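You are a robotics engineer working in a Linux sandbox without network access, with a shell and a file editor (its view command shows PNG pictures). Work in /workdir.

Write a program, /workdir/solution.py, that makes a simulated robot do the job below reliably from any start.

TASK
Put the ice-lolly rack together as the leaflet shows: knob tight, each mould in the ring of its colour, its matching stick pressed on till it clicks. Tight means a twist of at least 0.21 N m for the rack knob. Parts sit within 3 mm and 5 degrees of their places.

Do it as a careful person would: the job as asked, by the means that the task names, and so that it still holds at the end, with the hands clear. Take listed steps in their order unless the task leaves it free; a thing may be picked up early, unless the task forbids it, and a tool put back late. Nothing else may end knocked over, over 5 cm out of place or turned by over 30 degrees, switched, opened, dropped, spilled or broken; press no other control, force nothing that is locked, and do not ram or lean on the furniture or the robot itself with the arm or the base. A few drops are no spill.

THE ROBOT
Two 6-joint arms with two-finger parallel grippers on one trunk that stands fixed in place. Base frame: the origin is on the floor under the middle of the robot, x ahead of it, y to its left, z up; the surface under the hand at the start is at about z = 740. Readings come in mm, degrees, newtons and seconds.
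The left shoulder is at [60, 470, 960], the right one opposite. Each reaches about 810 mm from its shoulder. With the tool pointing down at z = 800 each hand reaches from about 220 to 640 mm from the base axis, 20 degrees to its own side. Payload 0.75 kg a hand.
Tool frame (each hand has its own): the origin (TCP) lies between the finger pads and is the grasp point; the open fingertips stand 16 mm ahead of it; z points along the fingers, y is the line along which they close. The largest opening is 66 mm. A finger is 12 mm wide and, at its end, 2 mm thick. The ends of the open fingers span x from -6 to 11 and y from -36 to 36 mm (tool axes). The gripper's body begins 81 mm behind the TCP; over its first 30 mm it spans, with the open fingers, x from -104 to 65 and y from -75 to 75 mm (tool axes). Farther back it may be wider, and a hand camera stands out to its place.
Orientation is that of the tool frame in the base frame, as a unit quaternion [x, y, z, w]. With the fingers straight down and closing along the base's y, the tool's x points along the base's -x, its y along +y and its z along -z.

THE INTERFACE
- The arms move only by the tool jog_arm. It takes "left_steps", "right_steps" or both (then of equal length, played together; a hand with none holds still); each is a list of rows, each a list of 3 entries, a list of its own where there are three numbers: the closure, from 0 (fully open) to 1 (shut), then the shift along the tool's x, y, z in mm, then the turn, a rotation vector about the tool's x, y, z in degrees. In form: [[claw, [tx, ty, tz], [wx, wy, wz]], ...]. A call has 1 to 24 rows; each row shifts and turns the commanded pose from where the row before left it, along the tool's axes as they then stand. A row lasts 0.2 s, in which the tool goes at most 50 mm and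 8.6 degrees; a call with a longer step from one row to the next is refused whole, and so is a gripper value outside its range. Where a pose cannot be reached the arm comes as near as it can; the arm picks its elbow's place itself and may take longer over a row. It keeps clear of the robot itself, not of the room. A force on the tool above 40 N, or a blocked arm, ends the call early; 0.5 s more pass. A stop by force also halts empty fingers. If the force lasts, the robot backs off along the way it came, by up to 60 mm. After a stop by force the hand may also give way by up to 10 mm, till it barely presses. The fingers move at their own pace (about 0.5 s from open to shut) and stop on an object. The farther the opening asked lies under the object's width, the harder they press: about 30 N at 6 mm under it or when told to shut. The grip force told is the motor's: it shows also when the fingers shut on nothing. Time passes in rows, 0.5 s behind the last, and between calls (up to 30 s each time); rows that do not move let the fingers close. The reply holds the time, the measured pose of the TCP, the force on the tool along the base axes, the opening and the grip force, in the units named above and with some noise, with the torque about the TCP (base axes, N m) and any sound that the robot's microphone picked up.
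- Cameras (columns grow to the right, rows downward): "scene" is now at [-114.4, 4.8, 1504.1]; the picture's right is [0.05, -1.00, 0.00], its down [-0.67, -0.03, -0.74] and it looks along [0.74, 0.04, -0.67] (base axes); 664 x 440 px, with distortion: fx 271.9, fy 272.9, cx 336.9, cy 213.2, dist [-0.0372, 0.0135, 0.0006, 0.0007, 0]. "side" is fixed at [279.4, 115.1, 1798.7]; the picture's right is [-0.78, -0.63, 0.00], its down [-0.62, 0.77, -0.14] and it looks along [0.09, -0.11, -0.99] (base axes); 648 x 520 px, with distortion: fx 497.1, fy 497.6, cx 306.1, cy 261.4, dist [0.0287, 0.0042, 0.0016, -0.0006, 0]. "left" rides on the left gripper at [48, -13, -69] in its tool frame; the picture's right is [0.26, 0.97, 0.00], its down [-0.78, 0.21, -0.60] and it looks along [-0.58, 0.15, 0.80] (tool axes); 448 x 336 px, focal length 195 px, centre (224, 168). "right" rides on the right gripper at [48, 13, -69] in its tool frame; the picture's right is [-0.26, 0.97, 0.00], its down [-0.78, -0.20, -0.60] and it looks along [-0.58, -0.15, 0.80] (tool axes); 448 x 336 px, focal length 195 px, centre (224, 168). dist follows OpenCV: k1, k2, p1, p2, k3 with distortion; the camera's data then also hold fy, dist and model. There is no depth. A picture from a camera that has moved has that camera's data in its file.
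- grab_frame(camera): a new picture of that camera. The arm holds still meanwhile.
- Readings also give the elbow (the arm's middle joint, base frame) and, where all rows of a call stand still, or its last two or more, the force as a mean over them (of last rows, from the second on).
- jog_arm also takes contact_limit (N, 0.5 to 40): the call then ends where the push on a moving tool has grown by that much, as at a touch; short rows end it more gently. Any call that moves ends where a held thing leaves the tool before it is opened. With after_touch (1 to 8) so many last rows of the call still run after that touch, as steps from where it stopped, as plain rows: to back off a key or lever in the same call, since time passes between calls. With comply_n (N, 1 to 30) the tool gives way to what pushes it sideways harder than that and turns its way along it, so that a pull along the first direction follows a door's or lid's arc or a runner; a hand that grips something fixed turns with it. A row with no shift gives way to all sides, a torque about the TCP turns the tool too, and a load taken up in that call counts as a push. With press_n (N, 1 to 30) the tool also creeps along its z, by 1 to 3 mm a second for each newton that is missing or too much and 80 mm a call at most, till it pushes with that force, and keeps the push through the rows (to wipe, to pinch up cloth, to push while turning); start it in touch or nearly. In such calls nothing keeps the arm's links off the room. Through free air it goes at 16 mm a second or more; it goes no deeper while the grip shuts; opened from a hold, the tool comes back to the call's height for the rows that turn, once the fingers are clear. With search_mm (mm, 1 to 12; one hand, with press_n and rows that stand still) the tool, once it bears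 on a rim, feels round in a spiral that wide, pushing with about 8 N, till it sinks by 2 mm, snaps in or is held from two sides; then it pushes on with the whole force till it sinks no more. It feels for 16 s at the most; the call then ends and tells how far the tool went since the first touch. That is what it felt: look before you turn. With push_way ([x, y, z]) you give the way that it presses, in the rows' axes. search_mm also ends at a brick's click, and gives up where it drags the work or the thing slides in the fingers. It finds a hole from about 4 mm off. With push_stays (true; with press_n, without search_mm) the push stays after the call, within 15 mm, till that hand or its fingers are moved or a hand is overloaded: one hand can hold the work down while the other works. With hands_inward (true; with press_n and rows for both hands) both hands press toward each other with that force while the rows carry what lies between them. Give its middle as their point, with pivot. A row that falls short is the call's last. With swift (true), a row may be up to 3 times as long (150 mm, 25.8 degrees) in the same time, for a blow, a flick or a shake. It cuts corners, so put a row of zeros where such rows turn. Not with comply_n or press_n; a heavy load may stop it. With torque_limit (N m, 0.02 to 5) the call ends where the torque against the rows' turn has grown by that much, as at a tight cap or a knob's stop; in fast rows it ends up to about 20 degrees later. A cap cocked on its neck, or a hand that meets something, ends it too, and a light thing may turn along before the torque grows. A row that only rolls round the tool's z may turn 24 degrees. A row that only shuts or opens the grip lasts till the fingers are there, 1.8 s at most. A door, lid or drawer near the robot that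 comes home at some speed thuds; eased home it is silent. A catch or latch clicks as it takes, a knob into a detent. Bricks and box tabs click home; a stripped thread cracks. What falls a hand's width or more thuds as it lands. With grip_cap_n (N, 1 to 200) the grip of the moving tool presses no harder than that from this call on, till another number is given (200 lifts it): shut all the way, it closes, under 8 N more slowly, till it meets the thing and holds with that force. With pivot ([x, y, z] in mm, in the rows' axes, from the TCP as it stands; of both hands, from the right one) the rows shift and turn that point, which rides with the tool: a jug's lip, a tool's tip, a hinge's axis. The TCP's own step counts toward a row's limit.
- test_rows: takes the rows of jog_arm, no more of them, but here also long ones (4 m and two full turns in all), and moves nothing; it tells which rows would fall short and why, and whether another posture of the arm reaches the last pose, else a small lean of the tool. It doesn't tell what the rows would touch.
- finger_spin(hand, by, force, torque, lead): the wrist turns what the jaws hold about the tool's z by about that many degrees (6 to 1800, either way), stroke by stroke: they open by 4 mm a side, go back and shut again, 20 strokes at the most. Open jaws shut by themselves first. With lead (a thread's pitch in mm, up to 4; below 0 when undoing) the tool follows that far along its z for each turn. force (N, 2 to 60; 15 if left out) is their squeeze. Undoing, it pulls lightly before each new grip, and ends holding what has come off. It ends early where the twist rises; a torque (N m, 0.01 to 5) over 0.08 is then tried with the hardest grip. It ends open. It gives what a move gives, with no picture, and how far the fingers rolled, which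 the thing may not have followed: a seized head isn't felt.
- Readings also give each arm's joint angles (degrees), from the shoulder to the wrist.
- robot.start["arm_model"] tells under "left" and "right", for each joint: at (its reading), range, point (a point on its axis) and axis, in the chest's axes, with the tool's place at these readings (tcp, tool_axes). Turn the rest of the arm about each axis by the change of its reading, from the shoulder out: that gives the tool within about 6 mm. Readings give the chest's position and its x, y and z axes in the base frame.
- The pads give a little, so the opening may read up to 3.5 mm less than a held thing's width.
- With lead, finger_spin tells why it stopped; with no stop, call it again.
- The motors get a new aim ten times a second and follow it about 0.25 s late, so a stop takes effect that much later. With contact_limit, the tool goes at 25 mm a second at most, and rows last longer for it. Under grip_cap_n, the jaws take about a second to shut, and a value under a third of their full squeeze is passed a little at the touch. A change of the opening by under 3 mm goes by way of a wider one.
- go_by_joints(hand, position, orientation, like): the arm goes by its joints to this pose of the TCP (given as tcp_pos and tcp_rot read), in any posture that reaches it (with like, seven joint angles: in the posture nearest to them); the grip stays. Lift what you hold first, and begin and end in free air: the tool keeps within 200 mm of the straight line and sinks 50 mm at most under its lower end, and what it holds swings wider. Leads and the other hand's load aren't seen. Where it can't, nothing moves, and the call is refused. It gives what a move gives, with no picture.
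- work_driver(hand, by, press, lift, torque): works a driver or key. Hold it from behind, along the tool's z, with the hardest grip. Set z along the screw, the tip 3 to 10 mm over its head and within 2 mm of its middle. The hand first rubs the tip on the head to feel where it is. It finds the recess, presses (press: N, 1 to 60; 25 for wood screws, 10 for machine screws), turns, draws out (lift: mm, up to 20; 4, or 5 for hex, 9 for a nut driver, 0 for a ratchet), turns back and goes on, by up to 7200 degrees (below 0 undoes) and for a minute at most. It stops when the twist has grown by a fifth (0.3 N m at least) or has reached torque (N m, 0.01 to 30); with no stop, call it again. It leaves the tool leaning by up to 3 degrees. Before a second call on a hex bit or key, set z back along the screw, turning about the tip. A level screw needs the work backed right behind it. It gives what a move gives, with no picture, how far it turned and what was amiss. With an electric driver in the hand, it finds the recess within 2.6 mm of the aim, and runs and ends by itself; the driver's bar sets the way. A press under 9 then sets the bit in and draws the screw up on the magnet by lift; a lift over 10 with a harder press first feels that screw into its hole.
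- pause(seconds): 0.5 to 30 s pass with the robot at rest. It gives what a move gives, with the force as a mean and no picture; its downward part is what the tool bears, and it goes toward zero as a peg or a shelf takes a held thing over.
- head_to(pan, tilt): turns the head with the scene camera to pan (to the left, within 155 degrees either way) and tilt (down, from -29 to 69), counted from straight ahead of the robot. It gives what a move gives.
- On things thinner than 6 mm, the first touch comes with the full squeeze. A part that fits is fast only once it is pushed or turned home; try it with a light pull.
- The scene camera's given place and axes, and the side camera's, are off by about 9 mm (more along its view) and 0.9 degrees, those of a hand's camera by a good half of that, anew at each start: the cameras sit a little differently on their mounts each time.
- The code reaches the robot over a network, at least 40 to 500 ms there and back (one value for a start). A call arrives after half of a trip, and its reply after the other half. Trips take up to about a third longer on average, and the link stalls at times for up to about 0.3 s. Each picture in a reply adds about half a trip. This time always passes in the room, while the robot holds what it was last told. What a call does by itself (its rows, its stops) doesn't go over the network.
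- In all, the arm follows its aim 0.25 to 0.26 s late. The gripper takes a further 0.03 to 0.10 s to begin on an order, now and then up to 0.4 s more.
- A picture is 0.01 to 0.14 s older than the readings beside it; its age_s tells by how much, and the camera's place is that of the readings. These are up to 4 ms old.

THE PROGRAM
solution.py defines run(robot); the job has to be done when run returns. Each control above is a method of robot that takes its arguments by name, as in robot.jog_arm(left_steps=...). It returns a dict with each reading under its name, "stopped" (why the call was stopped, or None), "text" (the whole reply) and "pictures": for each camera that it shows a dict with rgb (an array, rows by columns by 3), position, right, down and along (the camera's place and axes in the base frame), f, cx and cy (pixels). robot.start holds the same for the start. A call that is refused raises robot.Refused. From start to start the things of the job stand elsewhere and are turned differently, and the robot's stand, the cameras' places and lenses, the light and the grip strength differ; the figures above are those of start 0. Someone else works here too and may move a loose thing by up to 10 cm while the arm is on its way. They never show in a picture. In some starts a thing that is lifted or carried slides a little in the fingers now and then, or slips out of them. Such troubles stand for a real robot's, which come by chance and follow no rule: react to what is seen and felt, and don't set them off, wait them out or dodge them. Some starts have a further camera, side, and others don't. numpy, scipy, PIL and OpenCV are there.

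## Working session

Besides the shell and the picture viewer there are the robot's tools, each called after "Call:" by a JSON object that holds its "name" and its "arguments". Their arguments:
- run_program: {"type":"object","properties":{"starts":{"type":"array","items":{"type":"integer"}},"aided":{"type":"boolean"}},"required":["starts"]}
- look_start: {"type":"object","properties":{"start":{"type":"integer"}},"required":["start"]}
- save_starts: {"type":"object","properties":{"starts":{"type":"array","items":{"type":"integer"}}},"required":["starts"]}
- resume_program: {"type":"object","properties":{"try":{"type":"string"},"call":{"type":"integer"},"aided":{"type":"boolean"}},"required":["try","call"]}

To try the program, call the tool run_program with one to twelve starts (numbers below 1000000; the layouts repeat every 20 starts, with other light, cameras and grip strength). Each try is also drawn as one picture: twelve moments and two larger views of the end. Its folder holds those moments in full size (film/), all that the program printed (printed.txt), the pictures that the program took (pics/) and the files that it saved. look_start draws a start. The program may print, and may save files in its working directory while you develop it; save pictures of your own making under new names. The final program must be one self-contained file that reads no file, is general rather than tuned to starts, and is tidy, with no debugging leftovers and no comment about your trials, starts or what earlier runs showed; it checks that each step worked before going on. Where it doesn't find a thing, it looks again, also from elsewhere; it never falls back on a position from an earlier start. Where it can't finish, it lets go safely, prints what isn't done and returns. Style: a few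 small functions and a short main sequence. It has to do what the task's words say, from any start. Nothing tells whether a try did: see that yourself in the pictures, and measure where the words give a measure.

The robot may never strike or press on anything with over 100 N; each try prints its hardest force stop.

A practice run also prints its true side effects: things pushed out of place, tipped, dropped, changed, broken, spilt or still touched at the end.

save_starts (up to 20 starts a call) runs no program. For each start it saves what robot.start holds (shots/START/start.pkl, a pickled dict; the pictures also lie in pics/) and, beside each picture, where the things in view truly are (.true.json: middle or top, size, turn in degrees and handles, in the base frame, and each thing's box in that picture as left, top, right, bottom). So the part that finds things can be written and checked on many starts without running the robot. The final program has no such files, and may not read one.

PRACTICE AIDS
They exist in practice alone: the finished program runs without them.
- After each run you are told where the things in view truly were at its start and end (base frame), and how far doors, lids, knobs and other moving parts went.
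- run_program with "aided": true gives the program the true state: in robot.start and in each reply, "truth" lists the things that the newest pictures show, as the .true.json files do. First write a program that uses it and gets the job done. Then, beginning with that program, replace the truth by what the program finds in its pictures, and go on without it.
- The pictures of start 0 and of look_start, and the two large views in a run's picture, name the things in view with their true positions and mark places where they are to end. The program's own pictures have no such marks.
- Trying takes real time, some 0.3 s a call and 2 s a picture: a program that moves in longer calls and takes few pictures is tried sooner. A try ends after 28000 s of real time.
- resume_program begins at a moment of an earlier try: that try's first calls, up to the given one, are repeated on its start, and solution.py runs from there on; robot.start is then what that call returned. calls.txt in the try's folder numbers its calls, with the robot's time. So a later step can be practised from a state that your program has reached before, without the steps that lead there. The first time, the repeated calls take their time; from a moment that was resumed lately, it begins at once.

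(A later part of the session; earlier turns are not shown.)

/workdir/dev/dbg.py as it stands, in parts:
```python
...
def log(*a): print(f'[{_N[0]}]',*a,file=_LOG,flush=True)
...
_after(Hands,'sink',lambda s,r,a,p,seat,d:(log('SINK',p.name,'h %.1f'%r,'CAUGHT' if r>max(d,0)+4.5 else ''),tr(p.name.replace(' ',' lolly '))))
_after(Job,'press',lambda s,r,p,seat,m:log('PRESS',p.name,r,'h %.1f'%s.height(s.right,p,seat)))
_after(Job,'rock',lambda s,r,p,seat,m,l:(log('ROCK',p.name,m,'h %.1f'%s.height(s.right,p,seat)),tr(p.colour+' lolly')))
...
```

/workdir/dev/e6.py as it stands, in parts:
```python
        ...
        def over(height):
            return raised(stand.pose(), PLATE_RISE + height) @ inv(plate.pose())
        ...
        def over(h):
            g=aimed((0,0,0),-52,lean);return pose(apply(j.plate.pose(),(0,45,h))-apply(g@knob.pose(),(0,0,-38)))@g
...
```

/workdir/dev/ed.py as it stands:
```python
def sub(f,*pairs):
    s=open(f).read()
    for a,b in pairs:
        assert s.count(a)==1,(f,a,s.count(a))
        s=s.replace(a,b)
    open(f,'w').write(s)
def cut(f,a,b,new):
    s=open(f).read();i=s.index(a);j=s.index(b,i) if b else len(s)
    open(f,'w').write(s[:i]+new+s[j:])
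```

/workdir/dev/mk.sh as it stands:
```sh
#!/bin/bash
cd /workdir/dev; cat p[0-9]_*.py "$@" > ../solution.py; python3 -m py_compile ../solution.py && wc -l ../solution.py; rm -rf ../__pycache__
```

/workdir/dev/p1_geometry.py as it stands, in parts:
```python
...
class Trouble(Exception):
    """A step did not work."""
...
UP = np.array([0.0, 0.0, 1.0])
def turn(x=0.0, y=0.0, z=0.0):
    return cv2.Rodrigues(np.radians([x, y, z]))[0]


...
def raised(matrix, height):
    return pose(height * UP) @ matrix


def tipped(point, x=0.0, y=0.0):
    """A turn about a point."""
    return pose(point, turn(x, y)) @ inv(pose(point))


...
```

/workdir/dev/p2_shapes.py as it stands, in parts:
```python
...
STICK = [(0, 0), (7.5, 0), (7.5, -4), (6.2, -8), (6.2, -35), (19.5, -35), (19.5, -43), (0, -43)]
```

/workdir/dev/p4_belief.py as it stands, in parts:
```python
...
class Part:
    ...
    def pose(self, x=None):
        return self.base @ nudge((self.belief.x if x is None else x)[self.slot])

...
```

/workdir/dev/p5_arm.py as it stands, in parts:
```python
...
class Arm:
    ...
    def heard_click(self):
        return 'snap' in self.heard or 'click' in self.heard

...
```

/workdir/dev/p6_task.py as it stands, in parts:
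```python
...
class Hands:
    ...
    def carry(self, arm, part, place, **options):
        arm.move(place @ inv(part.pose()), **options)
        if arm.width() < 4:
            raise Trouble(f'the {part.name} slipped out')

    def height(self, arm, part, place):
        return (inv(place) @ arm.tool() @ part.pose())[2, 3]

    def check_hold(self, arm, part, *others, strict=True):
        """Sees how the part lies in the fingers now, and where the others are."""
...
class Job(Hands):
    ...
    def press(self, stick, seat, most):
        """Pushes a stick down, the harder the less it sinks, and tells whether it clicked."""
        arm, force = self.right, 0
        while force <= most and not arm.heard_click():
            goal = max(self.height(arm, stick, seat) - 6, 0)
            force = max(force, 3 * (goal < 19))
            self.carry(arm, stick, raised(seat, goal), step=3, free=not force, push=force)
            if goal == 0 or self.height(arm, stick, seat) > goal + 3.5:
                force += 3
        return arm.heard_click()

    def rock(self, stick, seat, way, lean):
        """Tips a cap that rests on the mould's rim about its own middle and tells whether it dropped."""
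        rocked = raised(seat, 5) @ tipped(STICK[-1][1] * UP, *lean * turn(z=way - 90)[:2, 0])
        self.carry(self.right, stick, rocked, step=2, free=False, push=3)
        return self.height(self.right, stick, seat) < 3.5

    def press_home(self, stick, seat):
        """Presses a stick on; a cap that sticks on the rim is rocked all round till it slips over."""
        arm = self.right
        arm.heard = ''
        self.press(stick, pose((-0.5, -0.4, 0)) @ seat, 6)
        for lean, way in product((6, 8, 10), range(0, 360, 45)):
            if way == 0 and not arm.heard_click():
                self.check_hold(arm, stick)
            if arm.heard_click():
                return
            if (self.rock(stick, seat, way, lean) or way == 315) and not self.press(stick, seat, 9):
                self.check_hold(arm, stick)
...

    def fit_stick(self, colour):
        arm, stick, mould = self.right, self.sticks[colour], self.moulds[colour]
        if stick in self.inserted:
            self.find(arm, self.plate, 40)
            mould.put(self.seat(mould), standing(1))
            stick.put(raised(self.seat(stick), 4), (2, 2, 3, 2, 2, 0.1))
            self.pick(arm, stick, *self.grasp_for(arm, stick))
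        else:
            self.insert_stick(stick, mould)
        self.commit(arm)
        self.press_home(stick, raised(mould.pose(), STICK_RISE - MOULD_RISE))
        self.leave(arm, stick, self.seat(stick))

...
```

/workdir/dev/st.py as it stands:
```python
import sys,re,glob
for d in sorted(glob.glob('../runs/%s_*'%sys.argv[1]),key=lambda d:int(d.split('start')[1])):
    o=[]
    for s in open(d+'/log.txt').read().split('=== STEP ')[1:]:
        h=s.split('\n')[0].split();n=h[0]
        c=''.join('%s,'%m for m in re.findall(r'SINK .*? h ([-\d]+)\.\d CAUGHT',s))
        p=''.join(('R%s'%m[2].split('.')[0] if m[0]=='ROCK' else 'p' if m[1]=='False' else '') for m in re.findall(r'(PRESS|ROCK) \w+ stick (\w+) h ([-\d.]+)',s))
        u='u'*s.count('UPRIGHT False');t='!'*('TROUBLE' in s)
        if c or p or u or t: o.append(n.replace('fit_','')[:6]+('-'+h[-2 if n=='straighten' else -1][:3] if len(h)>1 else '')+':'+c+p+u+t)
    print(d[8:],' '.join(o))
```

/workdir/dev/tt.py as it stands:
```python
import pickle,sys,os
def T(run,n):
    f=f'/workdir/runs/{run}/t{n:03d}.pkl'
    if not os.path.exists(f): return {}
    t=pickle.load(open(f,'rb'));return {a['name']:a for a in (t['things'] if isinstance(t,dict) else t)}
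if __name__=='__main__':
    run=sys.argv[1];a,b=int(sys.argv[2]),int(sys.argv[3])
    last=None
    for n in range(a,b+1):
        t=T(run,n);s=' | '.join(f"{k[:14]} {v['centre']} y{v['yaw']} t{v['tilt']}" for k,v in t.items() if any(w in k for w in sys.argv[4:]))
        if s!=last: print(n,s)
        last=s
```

```bash
cd /workdir/dev; python3 st.py 023; grep "ROCK\|PRESS\|OFFSET\|TROUBLE\|UPRIGHT\|heard" ../runs/023_start9/log.txt | awk '{$1=$1};1' | cut -c1-70 | sed -e 's/ stick//' | tr '\n' ';' | fold -w 220; echo; python3 tt.py 023_start9 755 756 mould stick | tail -1 | tr '|' '\n'
```

```text
023_start9 
[472] OFFSET 40;[479] PRESS purple False h 5.8;[481] ROCK purple 0 h 6.5;[482] ROCK purple 45 h 5.7;[483] ROCK purple 90 h 5.7;[484] ROCK purple 135 h 4.9;[485] ROCK purple 180 h 4.7;[486] ROCK purple 225 h 5.2;[487] ROC
K purple 270 h 5.2;[488] ROCK purple 315 h 4.9;[491] PRESS purple False h 4.1;[494] ROCK purple 0 h 6.4;[495] ROCK purple 45 h 6.4;[496] ROCK purple 90 h 6.1;[497] ROCK purple 135 h 5.8;[498] ROCK purple 180 h 4.8;[499] 
ROCK purple 225 h 4.9;[500] ROCK purple 270 h 3.0;[501] ! jog_arm {} ['heard: snap'] [356.3, -81.9, 857.6] F [4.8, 8.6, ;[501] PRESS purple True h 1.5;[505] UPRIGHT True purple [ 0.3 -0.3 0.4];[526] OFFSET 220;[531] PRES
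S blue False h 4.9;[533] ROCK blue 0 h 4.9;[534] ROCK blue 45 h 4.6;[535] ROCK blue 90 h 5.0;[536] ROCK blue 135 h 5.3;[537] ROCK blue 180 h 5.3;[538] ROCK blue 225 h 5.0;[539] ROCK blue 270 h 4.4;[540] ROCK blue 315 h 1
.7;[542] ! jog_arm {} ['heard: snap'] [357.8, -19.0, 855.5] F [3.9, 6.1, ;[542] PRESS blue True h -1.7;[546] UPRIGHT True blue [0.1 0.3 0.1];[567] OFFSET 130;[572] PRESS green False h 5.0;[574] ROCK green 0 h 5.8;[575] R
OCK green 45 h 5.6;[576] ROCK green 90 h 6.2;[577] ROCK green 135 h 6.8;[578] ROCK green 180 h 6.6;[579] ROCK green 225 h 6.3;[580] ROCK green 270 h 5.4;[581] ROCK green 315 h 4.2;[583] ! jog_arm {} ['heard: snap'] [360.
2, 46.5, 855.8] F [-5.5, -10.9;[583] PRESS green True h -0.4;[587] UPRIGHT True green [ 0.2 -0.3 0.1];[608] OFFSET 310;[615] PRESS yellow False h 6.2;[617] ROCK yellow 0 h 6.3;[618] ROCK yellow 45 h 6.1;[619] ROCK yellow
 90 h 5.1;[620] ROCK yellow 135 h 5.0;[621] ROCK yellow 180 h 5.0;[622] ROCK yellow 225 h 5.1;[623] ROCK yellow 270 h 5.5;[624] ROCK yellow 315 h 5.3;[627] PRESS yellow False h 4.1;[630] ROCK yellow 0 h 6.8;[631] ROCK ye
llow 45 h 6.6;[632] ROCK yellow 90 h 5.6;[633] ROCK yellow 135 h 5.7;[634] ROCK yellow 180 h 5.9;[635] ROCK yellow 225 h 5.7;[636] ROCK yellow 270 h 5.3;[637] ROCK yellow 315 h 3.3;[640] ! jog_arm {} ['heard: snap'] [273
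.0, -78.9, 856.6] F [4.2, 7.3, ;[640] PRESS yellow True h 1.8;[644] UPRIGHT True yellow [-0.2 -0. 0.6];[665] OFFSET 0;[671] PRESS orange False h 6.1;[673] ROCK orange 0 h 6.3;[674] ROCK orange 45 h 5.8;[675] ROCK orange 
90 h 5.2;[676] ROCK orange 135 h 5.0;[677] ROCK orange 180 h 4.8;[678] ROCK orange 225 h 5.1;[679] ROCK orange 270 h 5.8;[680] ROCK orange 315 h 5.3;[683] PRESS orange False h 4.4;[686] ROCK orange 0 h 6.6;[687] ROCK ora
nge 45 h 6.4;[688] ROCK orange 90 h 5.7;[689] ROCK orange 135 h 4.8;[690] ROCK orange 180 h 4.9;[691] ROCK orange 225 h 5.4;[692] ROCK orange 270 h 5.3;[693] ROCK orange 315 h 2.9;[695] ! jog_arm {} ['heard: snap'] [273.
7, -13.0, 857.4] F [5.3, 4.7, ;[695] PRESS orange True h 1.5;[699] UPRIGHT True orange [ 1.5 -0.1 0.3];[720] OFFSET 85;[727] PRESS red False h 5.5;[729] ROCK red 0 h 5.8;[730] ROCK red 45 h 5.4;[731] ROCK red 90 h 5.4;[7
32] ROCK red 135 h 5.1;[733] ROCK red 180 h 4.7;[734] ROCK red 225 h 4.8;[735] ROCK red 270 h 5.3;[736] ROCK red 315 h 4.9;[739] PRESS red False h 3.8;[742] ROCK red 0 h 6.1;[743] ROCK red 45 h 6.0;[744] ROCK red 90 h 5.
4;[745] ROCK red 135 h 4.6;[746] ROCK red 180 h 4.5;[747] ROCK red 225 h 5.0;[748] ROCK red 270 h 4.1;[749] ROCK red 315 h 2.7;[752] ! jog_arm {} ['heard: snap'] [276.0, 53.5, 857.2] F [2.1, 9.9, 1;[752] PRESS red True h
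 1.1;[756] UPRIGHT True red [ 0.2 -0.3 0.4];
755 red lolly moul [277.0, 44.0, 793.0] y-175.0 t0 
 orange lolly m [276.0, -22.0, 793.0] y-167.0 t0 
 yellow lolly m [273.0, -88.0, 793.0] y-176.0 t0 
 green lolly mo [362.0, 42.0, 793.0] y-175.0 t0 
 blue lolly mou [360.0, -23.0, 793.0] y-174.0 t0 
 purple lolly m [357.0, -91.0, 793.0] y-164.0 t0 
 red lolly stic [277.0, 44.0, 827.0] y176.0 t2 
 orange lolly s [275.0, -22.0, 827.0] y175.0 t2 
 yellow lolly s [272.0, -88.0, 827.0] y178.0 t1 
 green lolly st [363.0, 42.0, 827.0] y177.0 t1 
 blue lolly sti [361.0, -23.0, 827.0] y175.0 t1 
 purple lolly s [357.0, -91.0, 827.0] y174.0 t2 
 mould board [462.0, 230.0, 750.0] y-90.0 t0
```

```bash
cd /workdir/dev; python3 - <<'E'
from ed import sub,cut
cut('p6_task.py','    def rock(','    def fit_stick(','''    def rock(self, stick, seat, way, lean):
        """Tips a cap that rests on the mould's rim about its own middle and tells whether it dropped."""
        rocked = raised(seat, 5) @ tipped(STICK[-1][1] * UP, *lean * turn(z=way + 90)[:2, 0])
        self.carry(self.right, stick, rocked, step=2, free=False, push=3)
        return self.height(self.right, stick, seat) < 3.5

    def press_home(self, stick, seat):
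        """Presses a stick on; a cap that sticks on the rim is rocked all round till it slips over."""
        self.right.heard = ''
        if self.press(stick, pose((-0.5, -0.4, 0)) @ seat, 6):
            return
        for lean, way in product((7, 9, 9), range(0, 360, 45)):
            if (self.rock(stick, seat, way, lean) or way == 315) and self.press(stick, seat, 9):
                return
        raise Trouble(f'the {stick.name} does not click')

''')
sub('p6_task.py',("""                force += 3
        return arm.heard_click()
""","""                force += 3
        if not arm.heard_click():
            self.check_hold(arm, stick)
        return arm.heard_click()
"""))
E
sed -n '/def press(/,/def fill/p' p6_task.py; ./mk.sh dbg.py
```

```text
    def press(self, stick, seat, most):
        """Pushes a stick down, the harder the less it sinks, and tells whether it clicked."""
        arm, force = self.right, 0
        while force <= most and not arm.heard_click():
            goal = max(self.height(arm, stick, seat) - 6, 0)
            force = max(force, 3 * (goal < 19))
            self.carry(arm, stick, raised(seat, goal), step=3, free=not force, push=force)
            if goal == 0 or self.height(arm, stick, seat) > goal + 3.5:
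                force += 3
        if not arm.heard_click():
            self.check_hold(arm, stick)
        return arm.heard_click()

    def rock(self, stick, seat, way, lean):
        """Tips a cap that rests on the mould's rim about its own middle and tells whether it dropped."""
        rocked = raised(seat, 5) @ tipped(STICK[-1][1] * UP, *lean * turn(z=way + 90)[:2, 0])
        self.carry(self.right, stick, rocked, step=2, free=False, push=3)
        return self.height(self.right, stick, seat) < 3.5

    def press_home(self, stick, seat):
        """Presses a stick on; a cap that sticks on the rim is rocked all round till it slips over."""
        self.right.heard = ''
        if self.press(stick, pose((-0.5, -0.4, 0)) @ seat, 6):
            return
        for lean, way in product((7, 9, 9), range(0, 360, 45)):
            if (self.rock(stick, seat, way, lean) or way == 315) and self.press(stick, seat, 9):
                return
        raise Trouble(f'the {stick.name} does not click')

    def fit_stick(self, colour):
        arm, stick, mould = self.right, self.sticks[colour], self.moulds[colour]
        if stick in self.inserted:
            self.find(arm, self.plate, 40)
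            mould.put(self.seat(mould), standing(1))
            stick.put(raised(self.seat(stick), 4), (2, 2, 3, 2, 2, 0.1))
            self.pick(arm, stick, *self.grasp_for(arm, stick))
        else:
            self.insert_stick(stick, mould)
        self.commit(arm)
        self.press_home(stick, raised(mould.pose(), STICK_RISE - MOULD_RISE))
        self.leave(arm, stick, self.seat(stick))

    def fill(self, arm, fit, parts, colours):
1126 ../solution.py
```

```bash
cd /workdir/dev; python3 - <<'E'
from ed import sub,cut
cut('p6_task.py','    def press(','    def rock(','''    def press(self, stick, seat):
        """Pushes a stick down, the harder the less it sinks, and tells whether it is home."""
        arm, force, height = self.right, 0, self.height(self.right, stick, seat)
        while force <= (9 if height > 3 else 15) and not arm.heard_click():
            goal = max(height - 6, 0)
            force = max(force, 3 * (goal < 19))
            self.carry(arm, stick, raised(seat, goal), step=3, free=not force, push=force)
            height = self.height(arm, stick, seat)
            if goal == 0 or height > goal + 3.5:
                force += 3
        if not arm.heard_click():
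            self.check_hold(arm, stick)
        return arm.heard_click() or self.height(arm, stick, seat) < 1

''')
sub('p6_task.py',("@ seat, 6):","@ seat):"),("self.press(stick, seat, 9)","self.press(stick, seat)"))
sub('dbg.py',("lambda s,r,p,seat,m:log('PRESS'","lambda s,r,p,seat:log('PRESS'"))
E
./mk.sh dbg.py
```

```text
1127 ../solution.py
```

Call:
{"name": "run_program", "arguments": {"starts": [21,22,23,24,25,47,30,32,29,36,38,46], "aided": true}}

```text
start 21: the program ran to its end; ended at 1044 s after 682 calls; force stops 0; side effects: none; picture: runs/024_start21/film.png
truly, at the start (base frame, mm): lolly stand middle [458.0, -8.0, 774.0], turned -86.0 degrees; lolly rack plate middle [627.0, 230.0, 770.0], turned -90.0 degrees; red lolly mould middle [497.0, 230.0, 789.0], turned 180.0 degrees; orange lolly mould middle [427.0, 300.0, 789.0], turned 180.0 degrees; yellow lolly mould middle [497.0, 160.0, 789.0], turned 180.0 degrees; green lolly mould middle [427.0, 160.0, 789.0], turned 180.0 degrees; blue lolly mould middle [497.0, 300.0, 789.0], turned 180.0 degrees; purple lolly mould middle [427.0, 230.0, 789.0], turned 180.0 degrees; rack knob middle [627.0, 85.0, 767.0], turned 180.0 degrees; red lolly stick middle [444.0, -355.0, 807.0], turned 165.0 degrees; orange lolly stick middle [512.0, -373.0, 807.0], turned 165.0 degrees; yellow lolly stick middle [548.0, -238.0, 807.0], turned 165.0 degrees; green lolly stick middle [480.0, -220.0, 807.0], turned 165.0 degrees; blue lolly stick middle [462.0, -288.0, 807.0], turned 165.0 degrees; purple lolly stick middle [530.0, -306.0, 807.0], turned 165.0 degrees; stick block middle [496.0, -297.0, 774.0], turned -105.0 degrees
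truly, at the end (base frame, mm): lolly stand middle [297.0, -34.0, 774.0], turned -90.0 degrees; lolly rack plate middle [297.0, -34.0, 792.0], turned -90.0 degrees; red lolly mould middle [256.0, 31.0, 793.0], turned -173.0 degrees; orange lolly mould middle [254.0, -35.0, 793.0], turned -165.0 degrees; yellow lolly mould middle [255.0, -101.0, 793.0], turned -170.0 degrees; green lolly mould middle [340.0, 31.0, 793.0], turned -168.0 degrees; blue lolly mould middle [340.0, -35.0, 793.0], turned -175.0 degrees; purple lolly mould middle [338.0, -101.0, 793.0], turned -173.0 degrees; rack knob middle [297.0, -34.0, 814.0], turned 152.0 degrees; red lolly stick middle [257.0, 31.0, 827.0], turned 167.0 degrees; orange lolly stick middle [255.0, -34.0, 827.0], turned 165.0 degrees; yellow lolly stick middle [256.0, -101.0, 826.0], turned 166.0 degrees; green lolly stick middle [341.0, 32.0, 827.0], turned 164.0 degrees; blue lolly stick middle [341.0, -35.0, 827.0], turned 159.0 degrees; purple lolly stick middle [339.0, -100.0, 827.0], turned 165.0 degrees; stick block middle [495.0, -297.0, 774.0], turned -105.0 degrees
The rack is complete.

start 22: the program ran to its end; ended at 1101 s after 733 calls; force stops 0; side effects: none; picture: runs/024_start22/film.png
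truly, at the start (base frame, mm): lolly stand middle [477.0, -15.0, 774.0], turned -97.0 degrees; lolly rack plate middle [627.0, 230.0, 770.0], turned -90.0 degrees; red lolly mould middle [503.0, 232.0, 789.0], turned 179.0 degrees; orange lolly mould middle [434.0, 303.0, 789.0], turned 179.0 degrees; yellow lolly mould middle [502.0, 162.0, 789.0], turned 179.0 degrees; green lolly mould middle [432.0, 163.0, 789.0], turned 179.0 degrees; blue lolly mould middle [504.0, 302.0, 789.0], turned 179.0 degrees; purple lolly mould middle [433.0, 233.0, 789.0], turned 179.0 degrees; rack knob middle [627.0, 85.0, 767.0], turned 180.0 degrees; red lolly stick middle [456.0, -354.0, 807.0], turned -175.0 degrees; orange lolly stick middle [525.0, -348.0, 807.0], turned -175.0 degrees; yellow lolly stick middle [514.0, -209.0, 807.0], turned -175.0 degrees; green lolly stick middle [444.0, -215.0, 807.0], turned -175.0 degrees; blue lolly stick middle [450.0, -284.0, 807.0], turned -175.0 degrees; purple lolly stick middle [519.0, -279.0, 807.0], turned -175.0 degrees; mould board middle [468.0, 232.0, 750.0], turned -91.0 degrees
truly, at the end (base frame, mm): lolly stand middle [295.0, -28.0, 774.0], turned -96.0 degrees; lolly rack plate middle [295.0, -29.0, 792.0], turned -96.0 degrees; red lolly mould middle [260.0, 41.0, 793.0], turned -174.0 degrees; orange lolly mould middle [254.0, -25.0, 793.0], turned -174.0 degrees; yellow lolly mould middle [247.0, -92.0, 793.0], turned -176.0 degrees; green lolly mould middle [343.0, 33.0, 793.0], turned -178.0 degrees; blue lolly mould middle [337.0, -34.0, 793.0], turned -180.0 degrees; purple lolly mould middle [330.0, -99.0, 793.0], turned 180.0 degrees; rack knob middle [295.0, -28.0, 814.0], turned 159.0 degrees;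 red lolly stick middle [260.0, 41.0, 827.0], turned -174.0 degrees; orange lolly stick middle [253.0, -25.0, 827.0], turned -175.0 degrees; yellow lolly stick middle [248.0, -92.0, 826.0], turned -180.0 degrees; green lolly stick middle [343.0, 33.0, 826.0], turned 179.0 degrees; blue lolly stick middle [337.0, -34.0, 827.0], turned -175.0 degrees; purple lolly stick middle [329.0, -100.0, 827.0], turned -175.0 degrees; stick block middle [484.0, -281.0, 774.0], turned -85.0 degrees
The rack is complete.

start 23: the program ran to its end; ended at 1093 s after 722 calls; force stops 0; side effects: none; picture: runs/024_start23/film.png
truly, at the start (base frame, mm): lolly stand middle [468.0, -9.0, 774.0], turned -98.0 degrees; lolly rack plate middle [627.0, 230.0, 770.0], turned -90.0 degrees; red lolly mould middle [497.0, 230.0, 789.0], turned 180.0 degrees; orange lolly mould middle [427.0, 300.0, 789.0], turned 180.0 degrees; yellow lolly mould middle [497.0, 160.0, 789.0], turned 180.0 degrees; green lolly mould middle [427.0, 160.0, 789.0], turned 180.0 degrees; blue lolly mould middle [497.0, 300.0, 789.0], turned 180.0 degrees; purple lolly mould middle [427.0, 230.0, 789.0], turned 180.0 degrees; rack knob middle [627.0, 85.0, 767.0], turned 180.0 degrees; red lolly stick middle [448.0, -347.0, 807.0], turned -178.0 degrees; orange lolly stick middle [518.0, -345.0, 807.0], turned -178.0 degrees; yellow lolly stick middle [514.0, -205.0, 807.0], turned -178.0 degrees; green lolly stick middle [444.0, -207.0, 807.0], turned -178.0 degrees; blue lolly stick middle [446.0, -277.0, 807.0], turned -178.0 degrees; purple lolly stick middle [516.0, -275.0, 807.0], turned -178.0 degrees; stick block middle [481.0, -276.0, 774.0], turned -88.0 degrees
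truly, at the end (base frame, mm): lolly stand middle [302.0, -20.0, 774.0], turned -96.0 degrees; lolly rack plate middle [302.0, -21.0, 792.0], turned -96.0 degrees; red lolly mould middle [269.0, 50.0, 793.0], turned -174.0 degrees; orange lolly mould middle [260.0, -17.0, 793.0], turned -177.0 degrees; yellow lolly mould middle [253.0, -82.0, 793.0], turned -178.0 degrees; green lolly mould middle [351.0, 40.0, 793.0], turned -177.0 degrees; blue lolly mould middle [344.0, -26.0, 793.0], turned -178.0 degrees; purple lolly mould middle [337.0, -91.0, 793.0], turned -179.0 degrees; rack knob middle [302.0, -20.0, 814.0], turned 160.0 degrees; red lolly stick middle [269.0, 50.0, 827.0], turned -178.0 degrees; orange lolly stick middle [260.0, -17.0, 826.0], turned -179.0 degrees; yellow lolly stick middle [252.0, -82.0, 827.0], turned -178.0 degrees; green lolly stick middle [350.0, 40.0, 827.0], turned -178.0 degrees; blue lolly stick middle [343.0, -26.0, 827.0], turned 177.0 degrees; purple lolly stick middle [336.0, -91.0, 827.0], turned -179.0 degrees; stick block middle [481.0, -276.0, 774.0], turned -88.0 degrees
The rack is complete.

start 24: the program ran to its end; ended at 1276 s after 988 calls; force stops 0; side effects: none; picture: runs/024_start24/film.png
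truly, at the start (base frame, mm): lolly stand middle [477.0, -16.0, 774.0], turned -97.0 degrees; lolly rack plate middle [627.0, 230.0, 770.0], turned -90.0 degrees; red lolly mould middle [492.0, 233.0, 789.0], turned -178.0 degrees; orange lolly mould middle [420.0, 301.0, 789.0], turned -178.0 degrees; yellow lolly mould middle [494.0, 163.0, 789.0], turned -178.0 degrees; green lolly mould middle [424.0, 161.0, 789.0], turned -178.0 degrees; blue lolly mould middle [490.0, 303.0, 789.0], turned -178.0 degrees; purple lolly mould middle [422.0, 231.0, 789.0], turned -178.0 degrees; rack knob middle [627.0, 85.0, 767.0], turned 180.0 degrees; red lolly stick middle [430.0, -322.0, 807.0], turned 177.0 degrees; orange lolly stick middle [500.0, -326.0, 807.0], turned 177.0 degrees; yellow lolly stick middle [508.0, -186.0, 807.0], turned 177.0 degrees; green lolly stick middle [438.0, -182.0, 807.0], turned 177.0 degrees; blue lolly stick middle [434.0, -252.0, 807.0], turned 177.0 degrees; purple lolly stick middle [504.0, -256.0, 807.0], turned 177.0 degrees; stick block middle [469.0, -254.0, 774.0], turned -93.0 degrees
truly, at the end (base frame, mm): lolly stand middle [303.0, -20.0, 774.0], turned -95.0 degrees; lolly rack plate middle [303.0, -21.0, 792.0], turned -95.0 degrees; red lolly mould middle [266.0, 49.0, 793.0], turned -176.0 degrees; orange lolly mould middle [262.0, -17.0, 793.0], turned -169.0 degrees; yellow lolly mould middle [255.0, -83.0, 793.0], turned -177.0 degrees; green lolly mould middle [350.0, 41.0, 793.0], turned -178.0 degrees; blue lolly mould middle [345.0, -25.0, 793.0], turned -172.0 degrees; purple lolly mould middle [339.0, -90.0, 793.0], turned -172.0 degrees; rack knob middle [303.0, -20.0, 814.0], turned 159.0 degrees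; red lolly stick middle [267.0, 49.0, 827.0], turned 175.0 degrees; orange lolly stick middle [262.0, -17.0, 827.0], turned 174.0 degrees; yellow lolly stick middle [255.0, -83.0, 827.0], turned 177.0 degrees; green lolly stick middle [349.0, 41.0, 827.0], turned 177.0 degrees; blue lolly stick middle [345.0, -25.0, 827.0], turned 177.0 degrees; purple lolly stick middle [334.0, -91.0, 833.0], turned 146.0 degrees; stick block middle [469.0, -254.0, 774.0], turned -93.0 degrees
fit_stick: the purple stick does not click
fit_stick: the purple stick does not click
fit_stick: the purple stick does not click
straighten: the purple stick does not stand upright
straighten: the fingers missed the purple stick
straighten: the purple stick is not where it was
The rack is complete.

start 25: the program ran to its end; ended at 860 s after 621 calls; force stops 0; side effects: none; picture: runs/024_start25/film.png
truly, at the start (base frame, mm): lolly stand middle [493.0, -18.0, 774.0], turned -88.0 degrees; lolly rack plate middle [627.0, 230.0, 770.0], turned -90.0 degrees; red lolly mould middle [506.0, 231.0, 789.0], turned 180.0 degrees; orange lolly mould middle [436.0, 301.0, 789.0], turned 180.0 degrees; yellow lolly mould middle [506.0, 161.0, 789.0], turned 180.0 degrees; green lolly mould middle [436.0, 161.0, 789.0], turned 180.0 degrees; blue lolly mould middle [506.0, 301.0, 789.0], turned 180.0 degrees; purple lolly mould middle [436.0, 231.0, 789.0], turned 180.0 degrees; rack knob middle [627.0, 85.0, 767.0], turned 180.0 degrees; red lolly stick middle [430.0, -317.0, 807.0], turned 177.0 degrees; orange lolly stick middle [500.0, -321.0, 807.0], turned 177.0 degrees; yellow lolly stick middle [509.0, -181.0, 807.0], turned 177.0 degrees; green lolly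 stick middle [439.0, -177.0, 807.0], turned 177.0 degrees; blue lolly stick middle [435.0, -247.0, 807.0], turned 177.0 degrees; purple lolly stick middle [504.0, -251.0, 807.0], turned 177.0 degrees; mould board middle [471.0, 231.0, 750.0], turned -90.0 degrees
truly, at the end (base frame, mm): lolly stand middle [307.0, -30.0, 774.0], turned -92.0 degrees; lolly rack plate middle [307.0, -31.0, 792.0], turned -92.0 degrees; red lolly mould middle [267.0, 36.0, 793.0], turned -179.0 degrees; orange lolly mould middle [264.0, -30.0, 793.0], turned -179.0 degrees; yellow lolly mould middle [263.0, -96.0, 793.0], turned -180.0 degrees; green lolly mould middle [350.0, 34.0, 793.0], turned -180.0 degrees; blue lolly mould middle [349.0, -33.0, 793.0], turned -177.0 degrees; purple lolly mould middle [347.0, -99.0, 793.0], turned -176.0 degrees; rack knob middle [307.0, -30.0, 814.0], turned 157.0 degrees; red lolly stick middle [266.0, 36.0, 826.0], turned 177.0 degrees; orange lolly stick middle [264.0, -30.0, 827.0], turned 177.0 degrees; yellow lolly stick middle [263.0, -96.0, 827.0], turned 176.0 degrees; green lolly stick middle [350.0, 34.0, 827.0], turned 177.0 degrees; blue lolly stick middle [349.0, -33.0, 827.0], turned 177.0 degrees; purple lolly stick middle [347.0, -99.0, 827.0], turned 178.0 degrees; stick block middle [470.0, -249.0, 774.0], turned -93.0 degrees
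The rack is complete.

start 47: the program ran to its end; ended at 824 s after 627 calls; force stops 0; side effects: none; picture: runs/024_start47/film.png
truly, at the start (base frame, mm): lolly stand middle [459.0, -12.0, 774.0], turned -88.0 degrees; lolly rack plate middle [620.0, 218.0, 770.0], turned -89.0 degrees; red lolly mould middle [497.0, 230.0, 789.0], turned 180.0 degrees; orange lolly mould middle [427.0, 300.0, 789.0], turned 180.0 degrees; yellow lolly mould middle [497.0, 160.0, 789.0], turned 180.0 degrees; green lolly mould middle [427.0, 160.0, 789.0], turned 180.0 degrees; blue lolly mould middle [497.0, 300.0, 789.0], turned 180.0 degrees; purple lolly mould middle [427.0, 230.0, 789.0], turned 180.0 degrees; rack knob middle [622.0, 73.0, 767.0], turned -179.0 degrees; red lolly stick middle [448.0, -344.0, 807.0], turned -176.0 degrees; orange lolly stick middle [518.0, -340.0, 807.0], turned -176.0 degrees; yellow lolly stick middle [509.0, -200.0, 807.0], turned -176.0 degrees; green lolly stick middle [439.0, -205.0, 807.0], turned -176.0 degrees; blue lolly stick middle [443.0, -274.0, 807.0], turned -176.0 degrees; purple lolly stick middle [513.0, -270.0, 807.0], turned -176.0 degrees; stick block middle [478.0, -272.0, 774.0], turned -86.0 degrees
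truly, at the end (base frame, mm): lolly stand middle [323.0, -22.0, 774.0], turned -91.0 degrees; lolly rack plate middle [323.0, -23.0, 792.0], turned -91.0 degrees; red lolly mould middle [281.0, 43.0, 793.0], turned -175.0 degrees; orange lolly mould middle [280.0, -23.0, 793.0], turned -176.0 degrees; yellow lolly mould middle [279.0, -89.0, 793.0], turned -173.0 degrees; green lolly mould middle [365.0, 43.0, 793.0], turned -177.0 degrees; blue lolly mould middle [364.0, -24.0, 793.0], turned -179.0 degrees; purple lolly mould middle [363.0, -89.0, 793.0], turned -178.0 degrees; rack knob middle [323.0, -22.0, 814.0], turned 159.0 degrees; red lolly stick middle [281.0, 44.0, 827.0], turned -175.0 degrees; orange lolly stick middle [280.0, -23.0, 827.0], turned -176.0 degrees; yellow lolly stick middle [280.0, -88.0, 827.0], turned -179.0 degrees; green lolly stick middle [365.0, 43.0, 826.0], turned -176.0 degrees; blue lolly stick middle [364.0, -24.0, 828.0], turned -177.0 degrees; purple lolly stick middle [363.0, -89.0, 827.0], turned -176.0 degrees; stick block middle [478.0, -272.0, 774.0], turned -86.0 degrees
The rack is complete.

start 30: the program ran to its end; ended at 863 s after 644 calls; force stops 0; side effects: none; picture: runs/024_start30/film.png
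truly, at the start (base frame, mm): lolly stand middle [469.0, -62.0, 774.0], turned -93.0 degrees; lolly rack plate middle [627.0, 180.0, 770.0], turned -90.0 degrees; red lolly mould middle [483.0, 188.0, 789.0], turned -174.0 degrees; orange lolly mould middle [406.0, 250.0, 789.0], turned -174.0 degrees; yellow lolly mould middle [491.0, 118.0, 789.0], turned -174.0 degrees; green lolly mould middle [422.0, 110.0, 789.0], turned -174.0 degrees; blue lolly mould middle [476.0, 257.0, 789.0], turned -174.0 degrees; purple lolly mould middle [414.0, 180.0, 789.0], turned -174.0 degrees; rack knob middle [627.0, 35.0, 767.0], turned 180.0 degrees; red lolly stick middle [474.0, -385.0, 807.0], turned -170.0 degrees; orange lolly stick middle [543.0, -373.0, 807.0], turned -170.0 degrees; yellow lolly stick middle [518.0, -235.0, 807.0], turned -170.0 degrees; green lolly stick middle [449.0, -248.0, 807.0], turned -170.0 degrees; blue lolly stick middle [461.0, -317.0, 807.0], turned -170.0 degrees; purple lolly stick middle [530.0, -304.0, 807.0], turned -170.0 degrees; stick block middle [496.0, -310.0, 774.0], turned -80.0 degrees
truly, at the end (base frame, mm): lolly stand middle [296.0, -35.0, 774.0], turned -94.0 degrees; lolly rack plate middle [295.0, -36.0, 792.0], turned -94.0 degrees; red lolly mould middle [258.0, 33.0, 793.0], turned -174.0 degrees; orange lolly mould middle [252.0, -34.0, 793.0], turned -169.0 degrees; yellow lolly mould middle [248.0, -98.0, 793.0], turned -173.0 degrees; green lolly mould middle [341.0, 28.0, 793.0], turned -174.0 degrees; blue lolly mould middle [337.0, -38.0, 793.0], turned -173.0 degrees; purple lolly mould middle [332.0, -104.0, 793.0], turned -174.0 degrees; rack knob middle [296.0, -35.0, 814.0], turned 156.0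 degrees; red lolly stick middle [258.0, 34.0, 827.0], turned -170.0 degrees; orange lolly stick middle [253.0, -33.0, 826.0], turned -168.0 degrees; yellow lolly stick middle [249.0, -98.0, 827.0], turned -170.0 degrees; green lolly stick middle [341.0, 28.0, 827.0], turned -170.0 degrees; blue lolly stick middle [337.0, -38.0, 827.0], turned -169.0 degrees; purple lolly stick middle [331.0, -104.0, 827.0], turned -169.0 degrees; stick block middle [496.0, -310.0, 774.0], turned -80.0 degrees
The rack is complete.

start 32: the program ran to its end; ended at 1212 s after 663 calls; force stops 0; side effects: none; picture: runs/024_start32/film.png
truly, at the start (base frame, mm): lolly stand middle [480.0, -9.0, 774.0], turned -88.0 degrees; lolly rack plate middle [627.0, 230.0, 770.0], turned -90.0 degrees; red lolly mould middle [497.0, 230.0, 789.0], turned 180.0 degrees; orange lolly mould middle [427.0, 300.0, 789.0], turned 180.0 degrees; yellow lolly mould middle [497.0, 160.0, 789.0], turned 180.0 degrees; green lolly mould middle [427.0, 160.0, 789.0], turned 180.0 degrees; blue lolly mould middle [497.0, 300.0, 789.0], turned 180.0 degrees; purple lolly mould middle [427.0, 230.0, 789.0], turned 180.0 degrees; rack knob middle [627.0, 85.0, 767.0], turned 180.0 degrees; red lolly stick middle [440.0, -353.0, 807.0], turned 180.0 degrees; orange lolly stick middle [510.0, -353.0, 807.0], turned 180.0 degrees; yellow lolly stick middle [511.0, -213.0, 807.0], turned 180.0 degrees; green lolly stick middle [441.0, -213.0, 807.0], turned 180.0 degrees; blue lolly stick middle [441.0, -283.0, 807.0], turned 180.0 degrees; purple lolly stick middle [511.0, -283.0, 807.0], turned 180.0 degrees; stick block middle [476.0, -283.0, 774.0], turned -90.0 degrees
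truly, at the end (base frame, mm): lolly stand middle [311.0, -21.0, 774.0], turned -93.0 degrees; lolly rack plate middle [310.0, -21.0, 792.0], turned -92.0 degrees; red lolly mould middle [272.0, 47.0, 793.0], turned -173.0 degrees; orange lolly mould middle [269.0, -19.0, 793.0], turned -179.0 degrees; yellow lolly mould middle [265.0, -86.0, 793.0], turned -179.0 degrees; green lolly mould middle [355.0, 43.0, 793.0], turned -176.0 degrees; blue lolly mould middle [353.0, -23.0, 793.0], turned -178.0 degrees; purple lolly mould middle [350.0, -90.0, 793.0], turned -178.0 degrees; rack knob middle [311.0, -21.0, 814.0], turned 161.0 degrees; red lolly stick middle [273.0, 47.0, 827.0], turned 178.0 degrees; orange lolly stick middle [269.0, -19.0, 827.0], turned 179.0 degrees; yellow lolly stick middle [264.0, -86.0, 827.0], turned 180.0 degrees; green lolly stick middle [355.0, 43.0, 827.0], turned -180.0 degrees; blue lolly stick middle [353.0, -23.0, 827.0], turned 177.0 degrees; purple lolly stick middle [350.0, -90.0, 827.0], turned 180.0 degrees; stick block middle [476.0, -283.0, 774.0], turned -90.0 degrees
The rack is complete.

start 29: the program ran to its end; ended at 843 s after 648 calls; force stops 0; side effects: none; picture: runs/024_start29/film.png
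truly, at the start (base frame, mm): lolly stand middle [463.0, -27.0, 774.0], turned -90.0 degrees; lolly rack plate middle [627.0, 230.0, 770.0], turned -90.0 degrees; red lolly mould middle [497.0, 230.0, 789.0], turned 180.0 degrees; orange lolly mould middle [427.0, 300.0, 789.0], turned 180.0 degrees; yellow lolly mould middle [497.0, 160.0, 789.0], turned 180.0 degrees; green lolly mould middle [427.0, 160.0, 789.0], turned 180.0 degrees; blue lolly mould middle [497.0, 300.0, 789.0], turned 180.0 degrees; purple lolly mould middle [427.0, 230.0, 789.0], turned 180.0 degrees; rack knob middle [627.0, 85.0, 767.0], turned 180.0 degrees; red lolly stick middle [437.0, -334.0, 807.0], turned 176.0 degrees; orange lolly stick middle [507.0, -339.0, 807.0], turned 176.0 degrees; yellow lolly stick middle [517.0, -199.0, 807.0], turned 176.0 degrees; green lolly stick middle [447.0, -195.0, 807.0], turned 176.0 degrees; blue lolly stick middle [442.0, -264.0, 807.0], turned 176.0 degrees; purple lolly stick middle [512.0, -269.0, 807.0], turned 176.0 degrees; stick block middle [477.0, -267.0, 774.0], turned -94.0 degrees
truly, at the end (base frame, mm): lolly stand middle [304.0, -20.0, 774.0], turned -91.0 degrees; lolly rack plate middle [304.0, -19.0, 792.0], turned -91.0 degrees; red lolly mould middle [263.0, 47.0, 793.0], turned -179.0 degrees; orange lolly mould middle [263.0, -19.0, 793.0], turned -172.0 degrees; yellow lolly mould middle [260.0, -85.0, 793.0], turned -179.0 degrees; green lolly mould middle [348.0, 46.0, 793.0], turned -180.0 degrees; blue lolly mould middle [346.0, -20.0, 793.0], turned -179.0 degrees; purple lolly mould middle [344.0, -87.0, 793.0], turned -178.0 degrees; rack knob middle [304.0, -20.0, 814.0], turned 152.0 degrees; red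 lolly stick middle [263.0, 47.0, 827.0], turned 176.0 degrees; orange lolly stick middle [263.0, -19.0, 827.0], turned 175.0 degrees; yellow lolly stick middle [259.0, -85.0, 827.0], turned 176.0 degrees; green lolly stick middle [348.0, 46.0, 827.0], turned 176.0 degrees; blue lolly stick middle [345.0, -20.0, 826.0], turned 176.0 degrees; purple lolly stick middle [344.0, -87.0, 827.0], turned 176.0 degrees; stick block middle [477.0, -267.0, 774.0], turned -94.0 degrees
draw_stand_near: the stand is not where it was
The rack is complete.

start 36: the program ran to its end; ended at 1062 s after 815 calls; force stops 0; side effects: none; picture: runs/024_start36/film.png
truly, at the start (base frame, mm): lolly stand middle [472.0, -30.0, 774.0], turned -88.0 degrees; lolly rack plate middle [627.0, 230.0, 770.0], turned -90.0 degrees; red lolly mould middle [500.0, 237.0, 789.0], turned -178.0 degrees; orange lolly mould middle [428.0, 304.0, 789.0], turned -178.0 degrees; yellow lolly mould middle [503.0, 167.0, 789.0], turned -178.0 degrees; green lolly mould middle [433.0, 164.0, 789.0], turned -178.0 degrees; blue lolly mould middle [498.0, 307.0, 789.0], turned -178.0 degrees; purple lolly mould middle [430.0, 234.0, 789.0], turned -178.0 degrees; rack knob middle [627.0, 85.0, 767.0], turned 180.0 degrees; red lolly stick middle [432.0, -335.0, 807.0], turned 179.0 degrees; orange lolly stick middle [502.0, -336.0, 807.0], turned 179.0 degrees; yellow lolly stick middle [504.0, -196.0, 807.0], turned 179.0 degrees; green lolly stick middle [434.0, -195.0, 807.0], turned 179.0 degrees; blue lolly stick middle [433.0, -265.0, 807.0], turned 179.0 degrees; purple lolly stick middle [503.0, -266.0, 807.0], turned 179.0 degrees; stick block middle [468.0,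 -265.0, 774.0], turned -91.0 degrees
truly, at the end (base frame, mm): lolly stand middle [323.0, -27.0, 774.0], turned -91.0 degrees; lolly rack plate middle [323.0, -27.0, 792.0], turned -91.0 degrees; red lolly mould middle [281.0, 39.0, 793.0], turned -175.0 degrees; orange lolly mould middle [281.0, -27.0, 793.0], turned -145.0 degrees; yellow lolly mould middle [281.0, -93.0, 793.0], turned -177.0 degrees; green lolly mould middle [366.0, 38.0, 793.0], turned -178.0 degrees; blue lolly mould middle [365.0, -28.0, 793.0], turned -176.0 degrees; purple lolly mould middle [364.0, -94.0, 793.0], turned -177.0 degrees; rack knob middle [323.0, -27.0, 814.0], turned 158.0 degrees; red lolly stick middle [281.0, 39.0, 827.0], turned 180.0 degrees; orange lolly stick middle [281.0, -28.0, 827.0], turned 179.0 degrees; yellow lolly stick middle [281.0, -93.0, 827.0], turned 178.0 degrees; green lolly stick middle [365.0, 38.0, 827.0], turned 179.0 degrees; blue lolly stick middle [365.0, -29.0, 827.0], turned 179.0 degrees; purple lolly stick middle [364.0, -94.0, 827.0], turned 179.0 degrees; stick block middle [468.0, -265.0, 774.0], turned -91.0 degrees
fit_mould: the orange mould does not go into its place
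The rack is complete.

start 38: the program ran to its end; ended at 900 s after 639 calls; force stops 0; side effects: none; picture: runs/024_start38/film.png
truly, at the start (base frame, mm): lolly stand middle [471.0, -6.0, 774.0], turned -93.0 degrees; lolly rack plate middle [627.0, 230.0, 770.0], turned -90.0 degrees; red lolly mould middle [497.0, 230.0, 789.0], turned 180.0 degrees; orange lolly mould middle [427.0, 300.0, 789.0], turned 180.0 degrees; yellow lolly mould middle [497.0, 160.0, 789.0], turned 180.0 degrees; green lolly mould middle [427.0, 160.0, 789.0], turned 180.0 degrees; blue lolly mould middle [497.0, 300.0, 789.0], turned 180.0 degrees; purple lolly mould middle [427.0, 230.0, 789.0], turned 180.0 degrees; rack knob middle [627.0, 85.0, 767.0], turned 180.0 degrees; red lolly stick middle [430.0, -346.0, 807.0], turned 174.0 degrees; orange lolly stick middle [500.0, -353.0, 807.0], turned 174.0 degrees; yellow lolly stick middle [515.0, -214.0, 807.0], turned 174.0 degrees; green lolly stick middle [445.0, -207.0, 807.0], turned 174.0 degrees; blue lolly stick middle [438.0, -276.0, 807.0], turned 174.0 degrees; purple lolly stick middle [507.0, -284.0, 807.0], turned 174.0 degrees; mould board middle [462.0, 230.0, 750.0], turned -90.0 degrees
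truly, at the end (base frame, mm): lolly stand middle [302.0, -25.0, 774.0], turned -93.0 degrees; lolly rack plate middle [302.0, -26.0, 792.0], turned -93.0 degrees; red lolly mould middle [263.0, 42.0, 793.0], turned -180.0 degrees; orange lolly mould middle [260.0, -23.0, 793.0], turned 179.0 degrees; yellow lolly mould middle [256.0, -89.0, 793.0], turned -179.0 degrees; green lolly mould middle [348.0, 38.0, 793.0], turned -174.0 degrees; blue lolly mould middle [343.0, -28.0, 793.0], turned -179.0 degrees; purple lolly mould middle [339.0, -95.0, 793.0], turned -169.0 degrees; rack knob middle [302.0, -25.0, 814.0], turned 159.0 degrees; red lolly stick middle [263.0, 42.0, 827.0], turned 173.0 degrees; orange lolly stick middle [260.0, -23.0, 827.0], turned 174.0 degrees; yellow lolly stick middle [255.0, -89.0, 827.0], turned 174.0 degrees; green lolly stick middle [348.0, 38.0, 826.0], turned 175.0 degrees; blue lolly stick middle [343.0, -28.0, 827.0], turned 174.0 degrees; purple lolly stick middle [339.0, -95.0, 827.0], turned 176.0 degrees; stick block middle [473.0, -280.0, 774.0], turned -96.0 degrees
draw_stand_near: the stand is not where it was
The rack is complete.

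start 46: the program ran to its end; ended at 1210 s after 770 calls; force stops 0; side effects: none; picture: runs/024_start46/film.png
truly, at the start (base frame, mm): lolly stand middle [527.0, 21.0, 774.0], turned -88.0 degrees; lolly rack plate middle [671.0, 265.0, 770.0], turned -92.0 degrees; red lolly mould middle [537.0, 289.0, 789.0], turned -175.0 degrees; orange lolly mould middle [461.0, 354.0, 789.0], turned -175.0 degrees; yellow lolly mould middle [542.0, 220.0, 789.0], turned -175.0 degrees; green lolly mould middle [472.0, 214.0, 789.0], turned -175.0 degrees; blue lolly mould middle [531.0, 359.0, 789.0], turned -175.0 degrees; purple lolly mould middle [467.0, 284.0, 789.0], turned -175.0 degrees; rack knob middle [667.0, 120.0, 767.0], turned 178.0 degrees; red lolly stick middle [498.0, -284.0, 807.0], turned 171.0 degrees; orange lolly stick middle [567.0, -294.0, 807.0], turned 171.0 degrees; yellow lolly stick middle [588.0, -156.0, 807.0], turned 171.0 degrees; green lolly stick middle [519.0, -145.0, 807.0], turned 171.0 degrees; blue lolly stick middle [508.0, -214.0, 807.0], turned 171.0 degrees; purple lolly stick middle [578.0, -225.0, 807.0], turned 171.0 degrees; mould board middle [502.0, 287.0, 750.0], turned -85.0 degrees
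truly, at the end (base frame, mm): lolly stand middle [299.0, -23.0, 774.0], turned -93.0 degrees; lolly rack plate middle [299.0, -23.0, 792.0], turned -93.0 degrees; red lolly mould middle [259.0, 46.0, 793.0], turned -168.0 degrees; orange lolly mould middle [257.0, -21.0, 793.0], turned -166.0 degrees; yellow lolly mould middle [254.0, -86.0, 793.0], turned -168.0 degrees; green lolly mould middle [345.0, 40.0, 793.0], turned -171.0 degrees; blue lolly mould middle [341.0, -26.0, 793.0], turned -173.0 degrees; purple lolly mould middle [338.0, -91.0, 793.0], turned -169.0 degrees; rack knob middle [299.0, -23.0, 814.0], turned 156.0 degrees; red lolly stick middle [260.0, 46.0, 827.0], turned 170.0 degrees; orange lolly stick middle [257.0, -21.0, 827.0], turned 172.0 degrees; yellow lolly stick middle [255.0, -86.0, 827.0], turned 172.0 degrees; green lolly stick middle [345.0, 40.0, 827.0], turned 175.0 degrees; blue lolly stick middle [342.0, -26.0, 827.0], turned 175.0 degrees; purple lolly stick middle [339.0, -91.0, 827.0], turned 171.0 degrees; mould board middle [499.0, 289.0, 750.0], turned -85.0 degrees
The rack is complete.
```

```bash
cd /workdir/dev; python3 st.py 024 | sed -e 's/R[0-9-]*/r/g' | cut -c1-330; grep -n "=== STEP\|TROUBLE\|PRESS\|UPRIGHT\|heard" ../runs/024_start24/log.txt | sed -n '/fit_stick purple/,/fit_stick blue/p' | cut -d: -f2- | cut -c1-90
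```

```text
024_start21 start_:11,12, mould-blu:12, mould-yel:12, mould-ora:12, mould-red:12,12,12, stick-pur:prrrrrr stick-blu:prrrrr stick-gre:prrrrrr stick-yel:prrrrr stick-ora:prrrrrr stick-red:prrrrr
024_start22 start_:12, mould-pur:30, mould-yel:13,13,13,13,13,13,13,13,13,12,13,13, mould-ora:12, stick-gre:prrrrrrrrprrrrrrr stick-yel:prrrr
024_start23 start_:12, mould-pur:12,12, mould-blu:12, mould-gre:12, mould-ora:13,13,13,13,13,12,13,13,12,13,13,13,13,13, mould-red:13,13,
024_start24 plate:17,18,18,17, start_:12, mould-blu:13,13,13, mould-ora:12, mould-red:13,13, stick-pur:prrrrrrrrprrrrrrrrprrrrrrrrp! stick-pur:prrrrrrrrprrrrrrrrprrrrrrrrp! stick-pur:prrrrrrrrprrrrrrrrprrrrrrrrp! stick-pur:prrrrrrrrprprprrpr straig-pur:8,uuu! straig-pur:u! straig-pur:u! straig-pur:uu stick-blu:prrrrr stick-ora:p
024_start25 mould-pur:11, mould-blu:10, mould-gre:13, mould-yel:12, mould-ora:13,
024_start29 draw_s:! plate:15, mould-blu:12, mould-yel:12, mould-red:12, stick-ora:prrrr
024_start30 mould-gre:12, mould-yel:12,12,20, stick-ora:prrrrrrrrprrr
024_start32 plate:13,14,14, start_:12,12, mould-pur:12,12,13,12, mould-blu:12, stick-blu:prrrr stick-red:prrrr
024_start36 mould-blu:12, mould-yel:11, mould-ora:13,12,12,12,13,13,13,12,12,12,13,12,12,13,13,13,12,12,13,13,12,12,12,13,12,12,13,13,13,13,13,13,12,! mould-ora:12,
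024_start38 draw_s:! mould-yel:31, mould-ora:13, stick-pur:prrrrrrrr
024_start46 start_:13, mould-pur:47, mould-blu:12,12,13,13,13,13, mould-ora:13, mould-red:31,12,13,13,13,12,13,13,13,12,13,13,13,13, stick-pur:prrrr stick-blu:prrrr stick-gre:prrrrr stick-yel:prrrrr stick-ora:prrrr stick-red:prrrrrrpr
024_start47 start_:10,12, mould-blu:12, mould-gre:11, stick-yel:prrrr
[461] === STEP fit_stick purple
[491] PRESS purple stick False h 6.0
[503] PRESS purple stick False h 6.1
[515] PRESS purple stick False h 5.8
[527] PRESS purple stick False h 6.4
[527] TROUBLE Trouble('the purple stick does not click')
[532] === STEP fit_stick purple
[546] PRESS purple stick False h 5.8
[558] PRESS purple stick False h 5.9
[570] PRESS purple stick False h 5.4
[582] PRESS purple stick False h 2.9
[582] TROUBLE Trouble('the purple stick does not click')
[587] === STEP fit_stick purple
[601] PRESS purple stick False h 5.5
[613] PRESS purple stick False h 6.3
[625] PRESS purple stick False h 6.8
[637] PRESS purple stick False h 6.4
[637] TROUBLE Trouble('the purple stick does not click')
[642] === STEP fit_stick purple
[656] PRESS purple stick False h 5.0
[670] PRESS purple stick False h 2.0
[677] PRESS purple stick False h 1.0
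[684] PRESS purple stick False h 1.5
[692] PRESS purple stick False h 1.6
[699] PRESS purple stick True h 0.5
[702] === STEP straighten right purple stick
[703] UPRIGHT False purple stick [4.9 5.2 3.2]
[717] UPRIGHT False purple stick [6.6 2.7 0. ]
[732] UPRIGHT False purple stick [ 6.4  3.8 -0.3]
[746] TROUBLE Trouble('the purple stick does not stand upright')
[751] === STEP straighten right purple stick
[752] UPRIGHT False purple stick [-7.7 -3.2 -0.3]
[759] TROUBLE Trouble('the fingers missed the purple stick')
[764] === STEP straighten right purple stick
[765] UPRIGHT False purple stick [-21.  -15.2  -2.7]
[769] TROUBLE Trouble('the purple stick is not where it was')
[774] === STEP straighten right purple stick
[775] UPRIGHT False purple stick [-31.5 -19.9  -0.9]
[789] UPRIGHT False purple stick [-4.9  1.3 -0.1]
[805] UPRIGHT True purple stick [-2.4  0.9 -0.1]
[805] === STEP fit_stick blue
```

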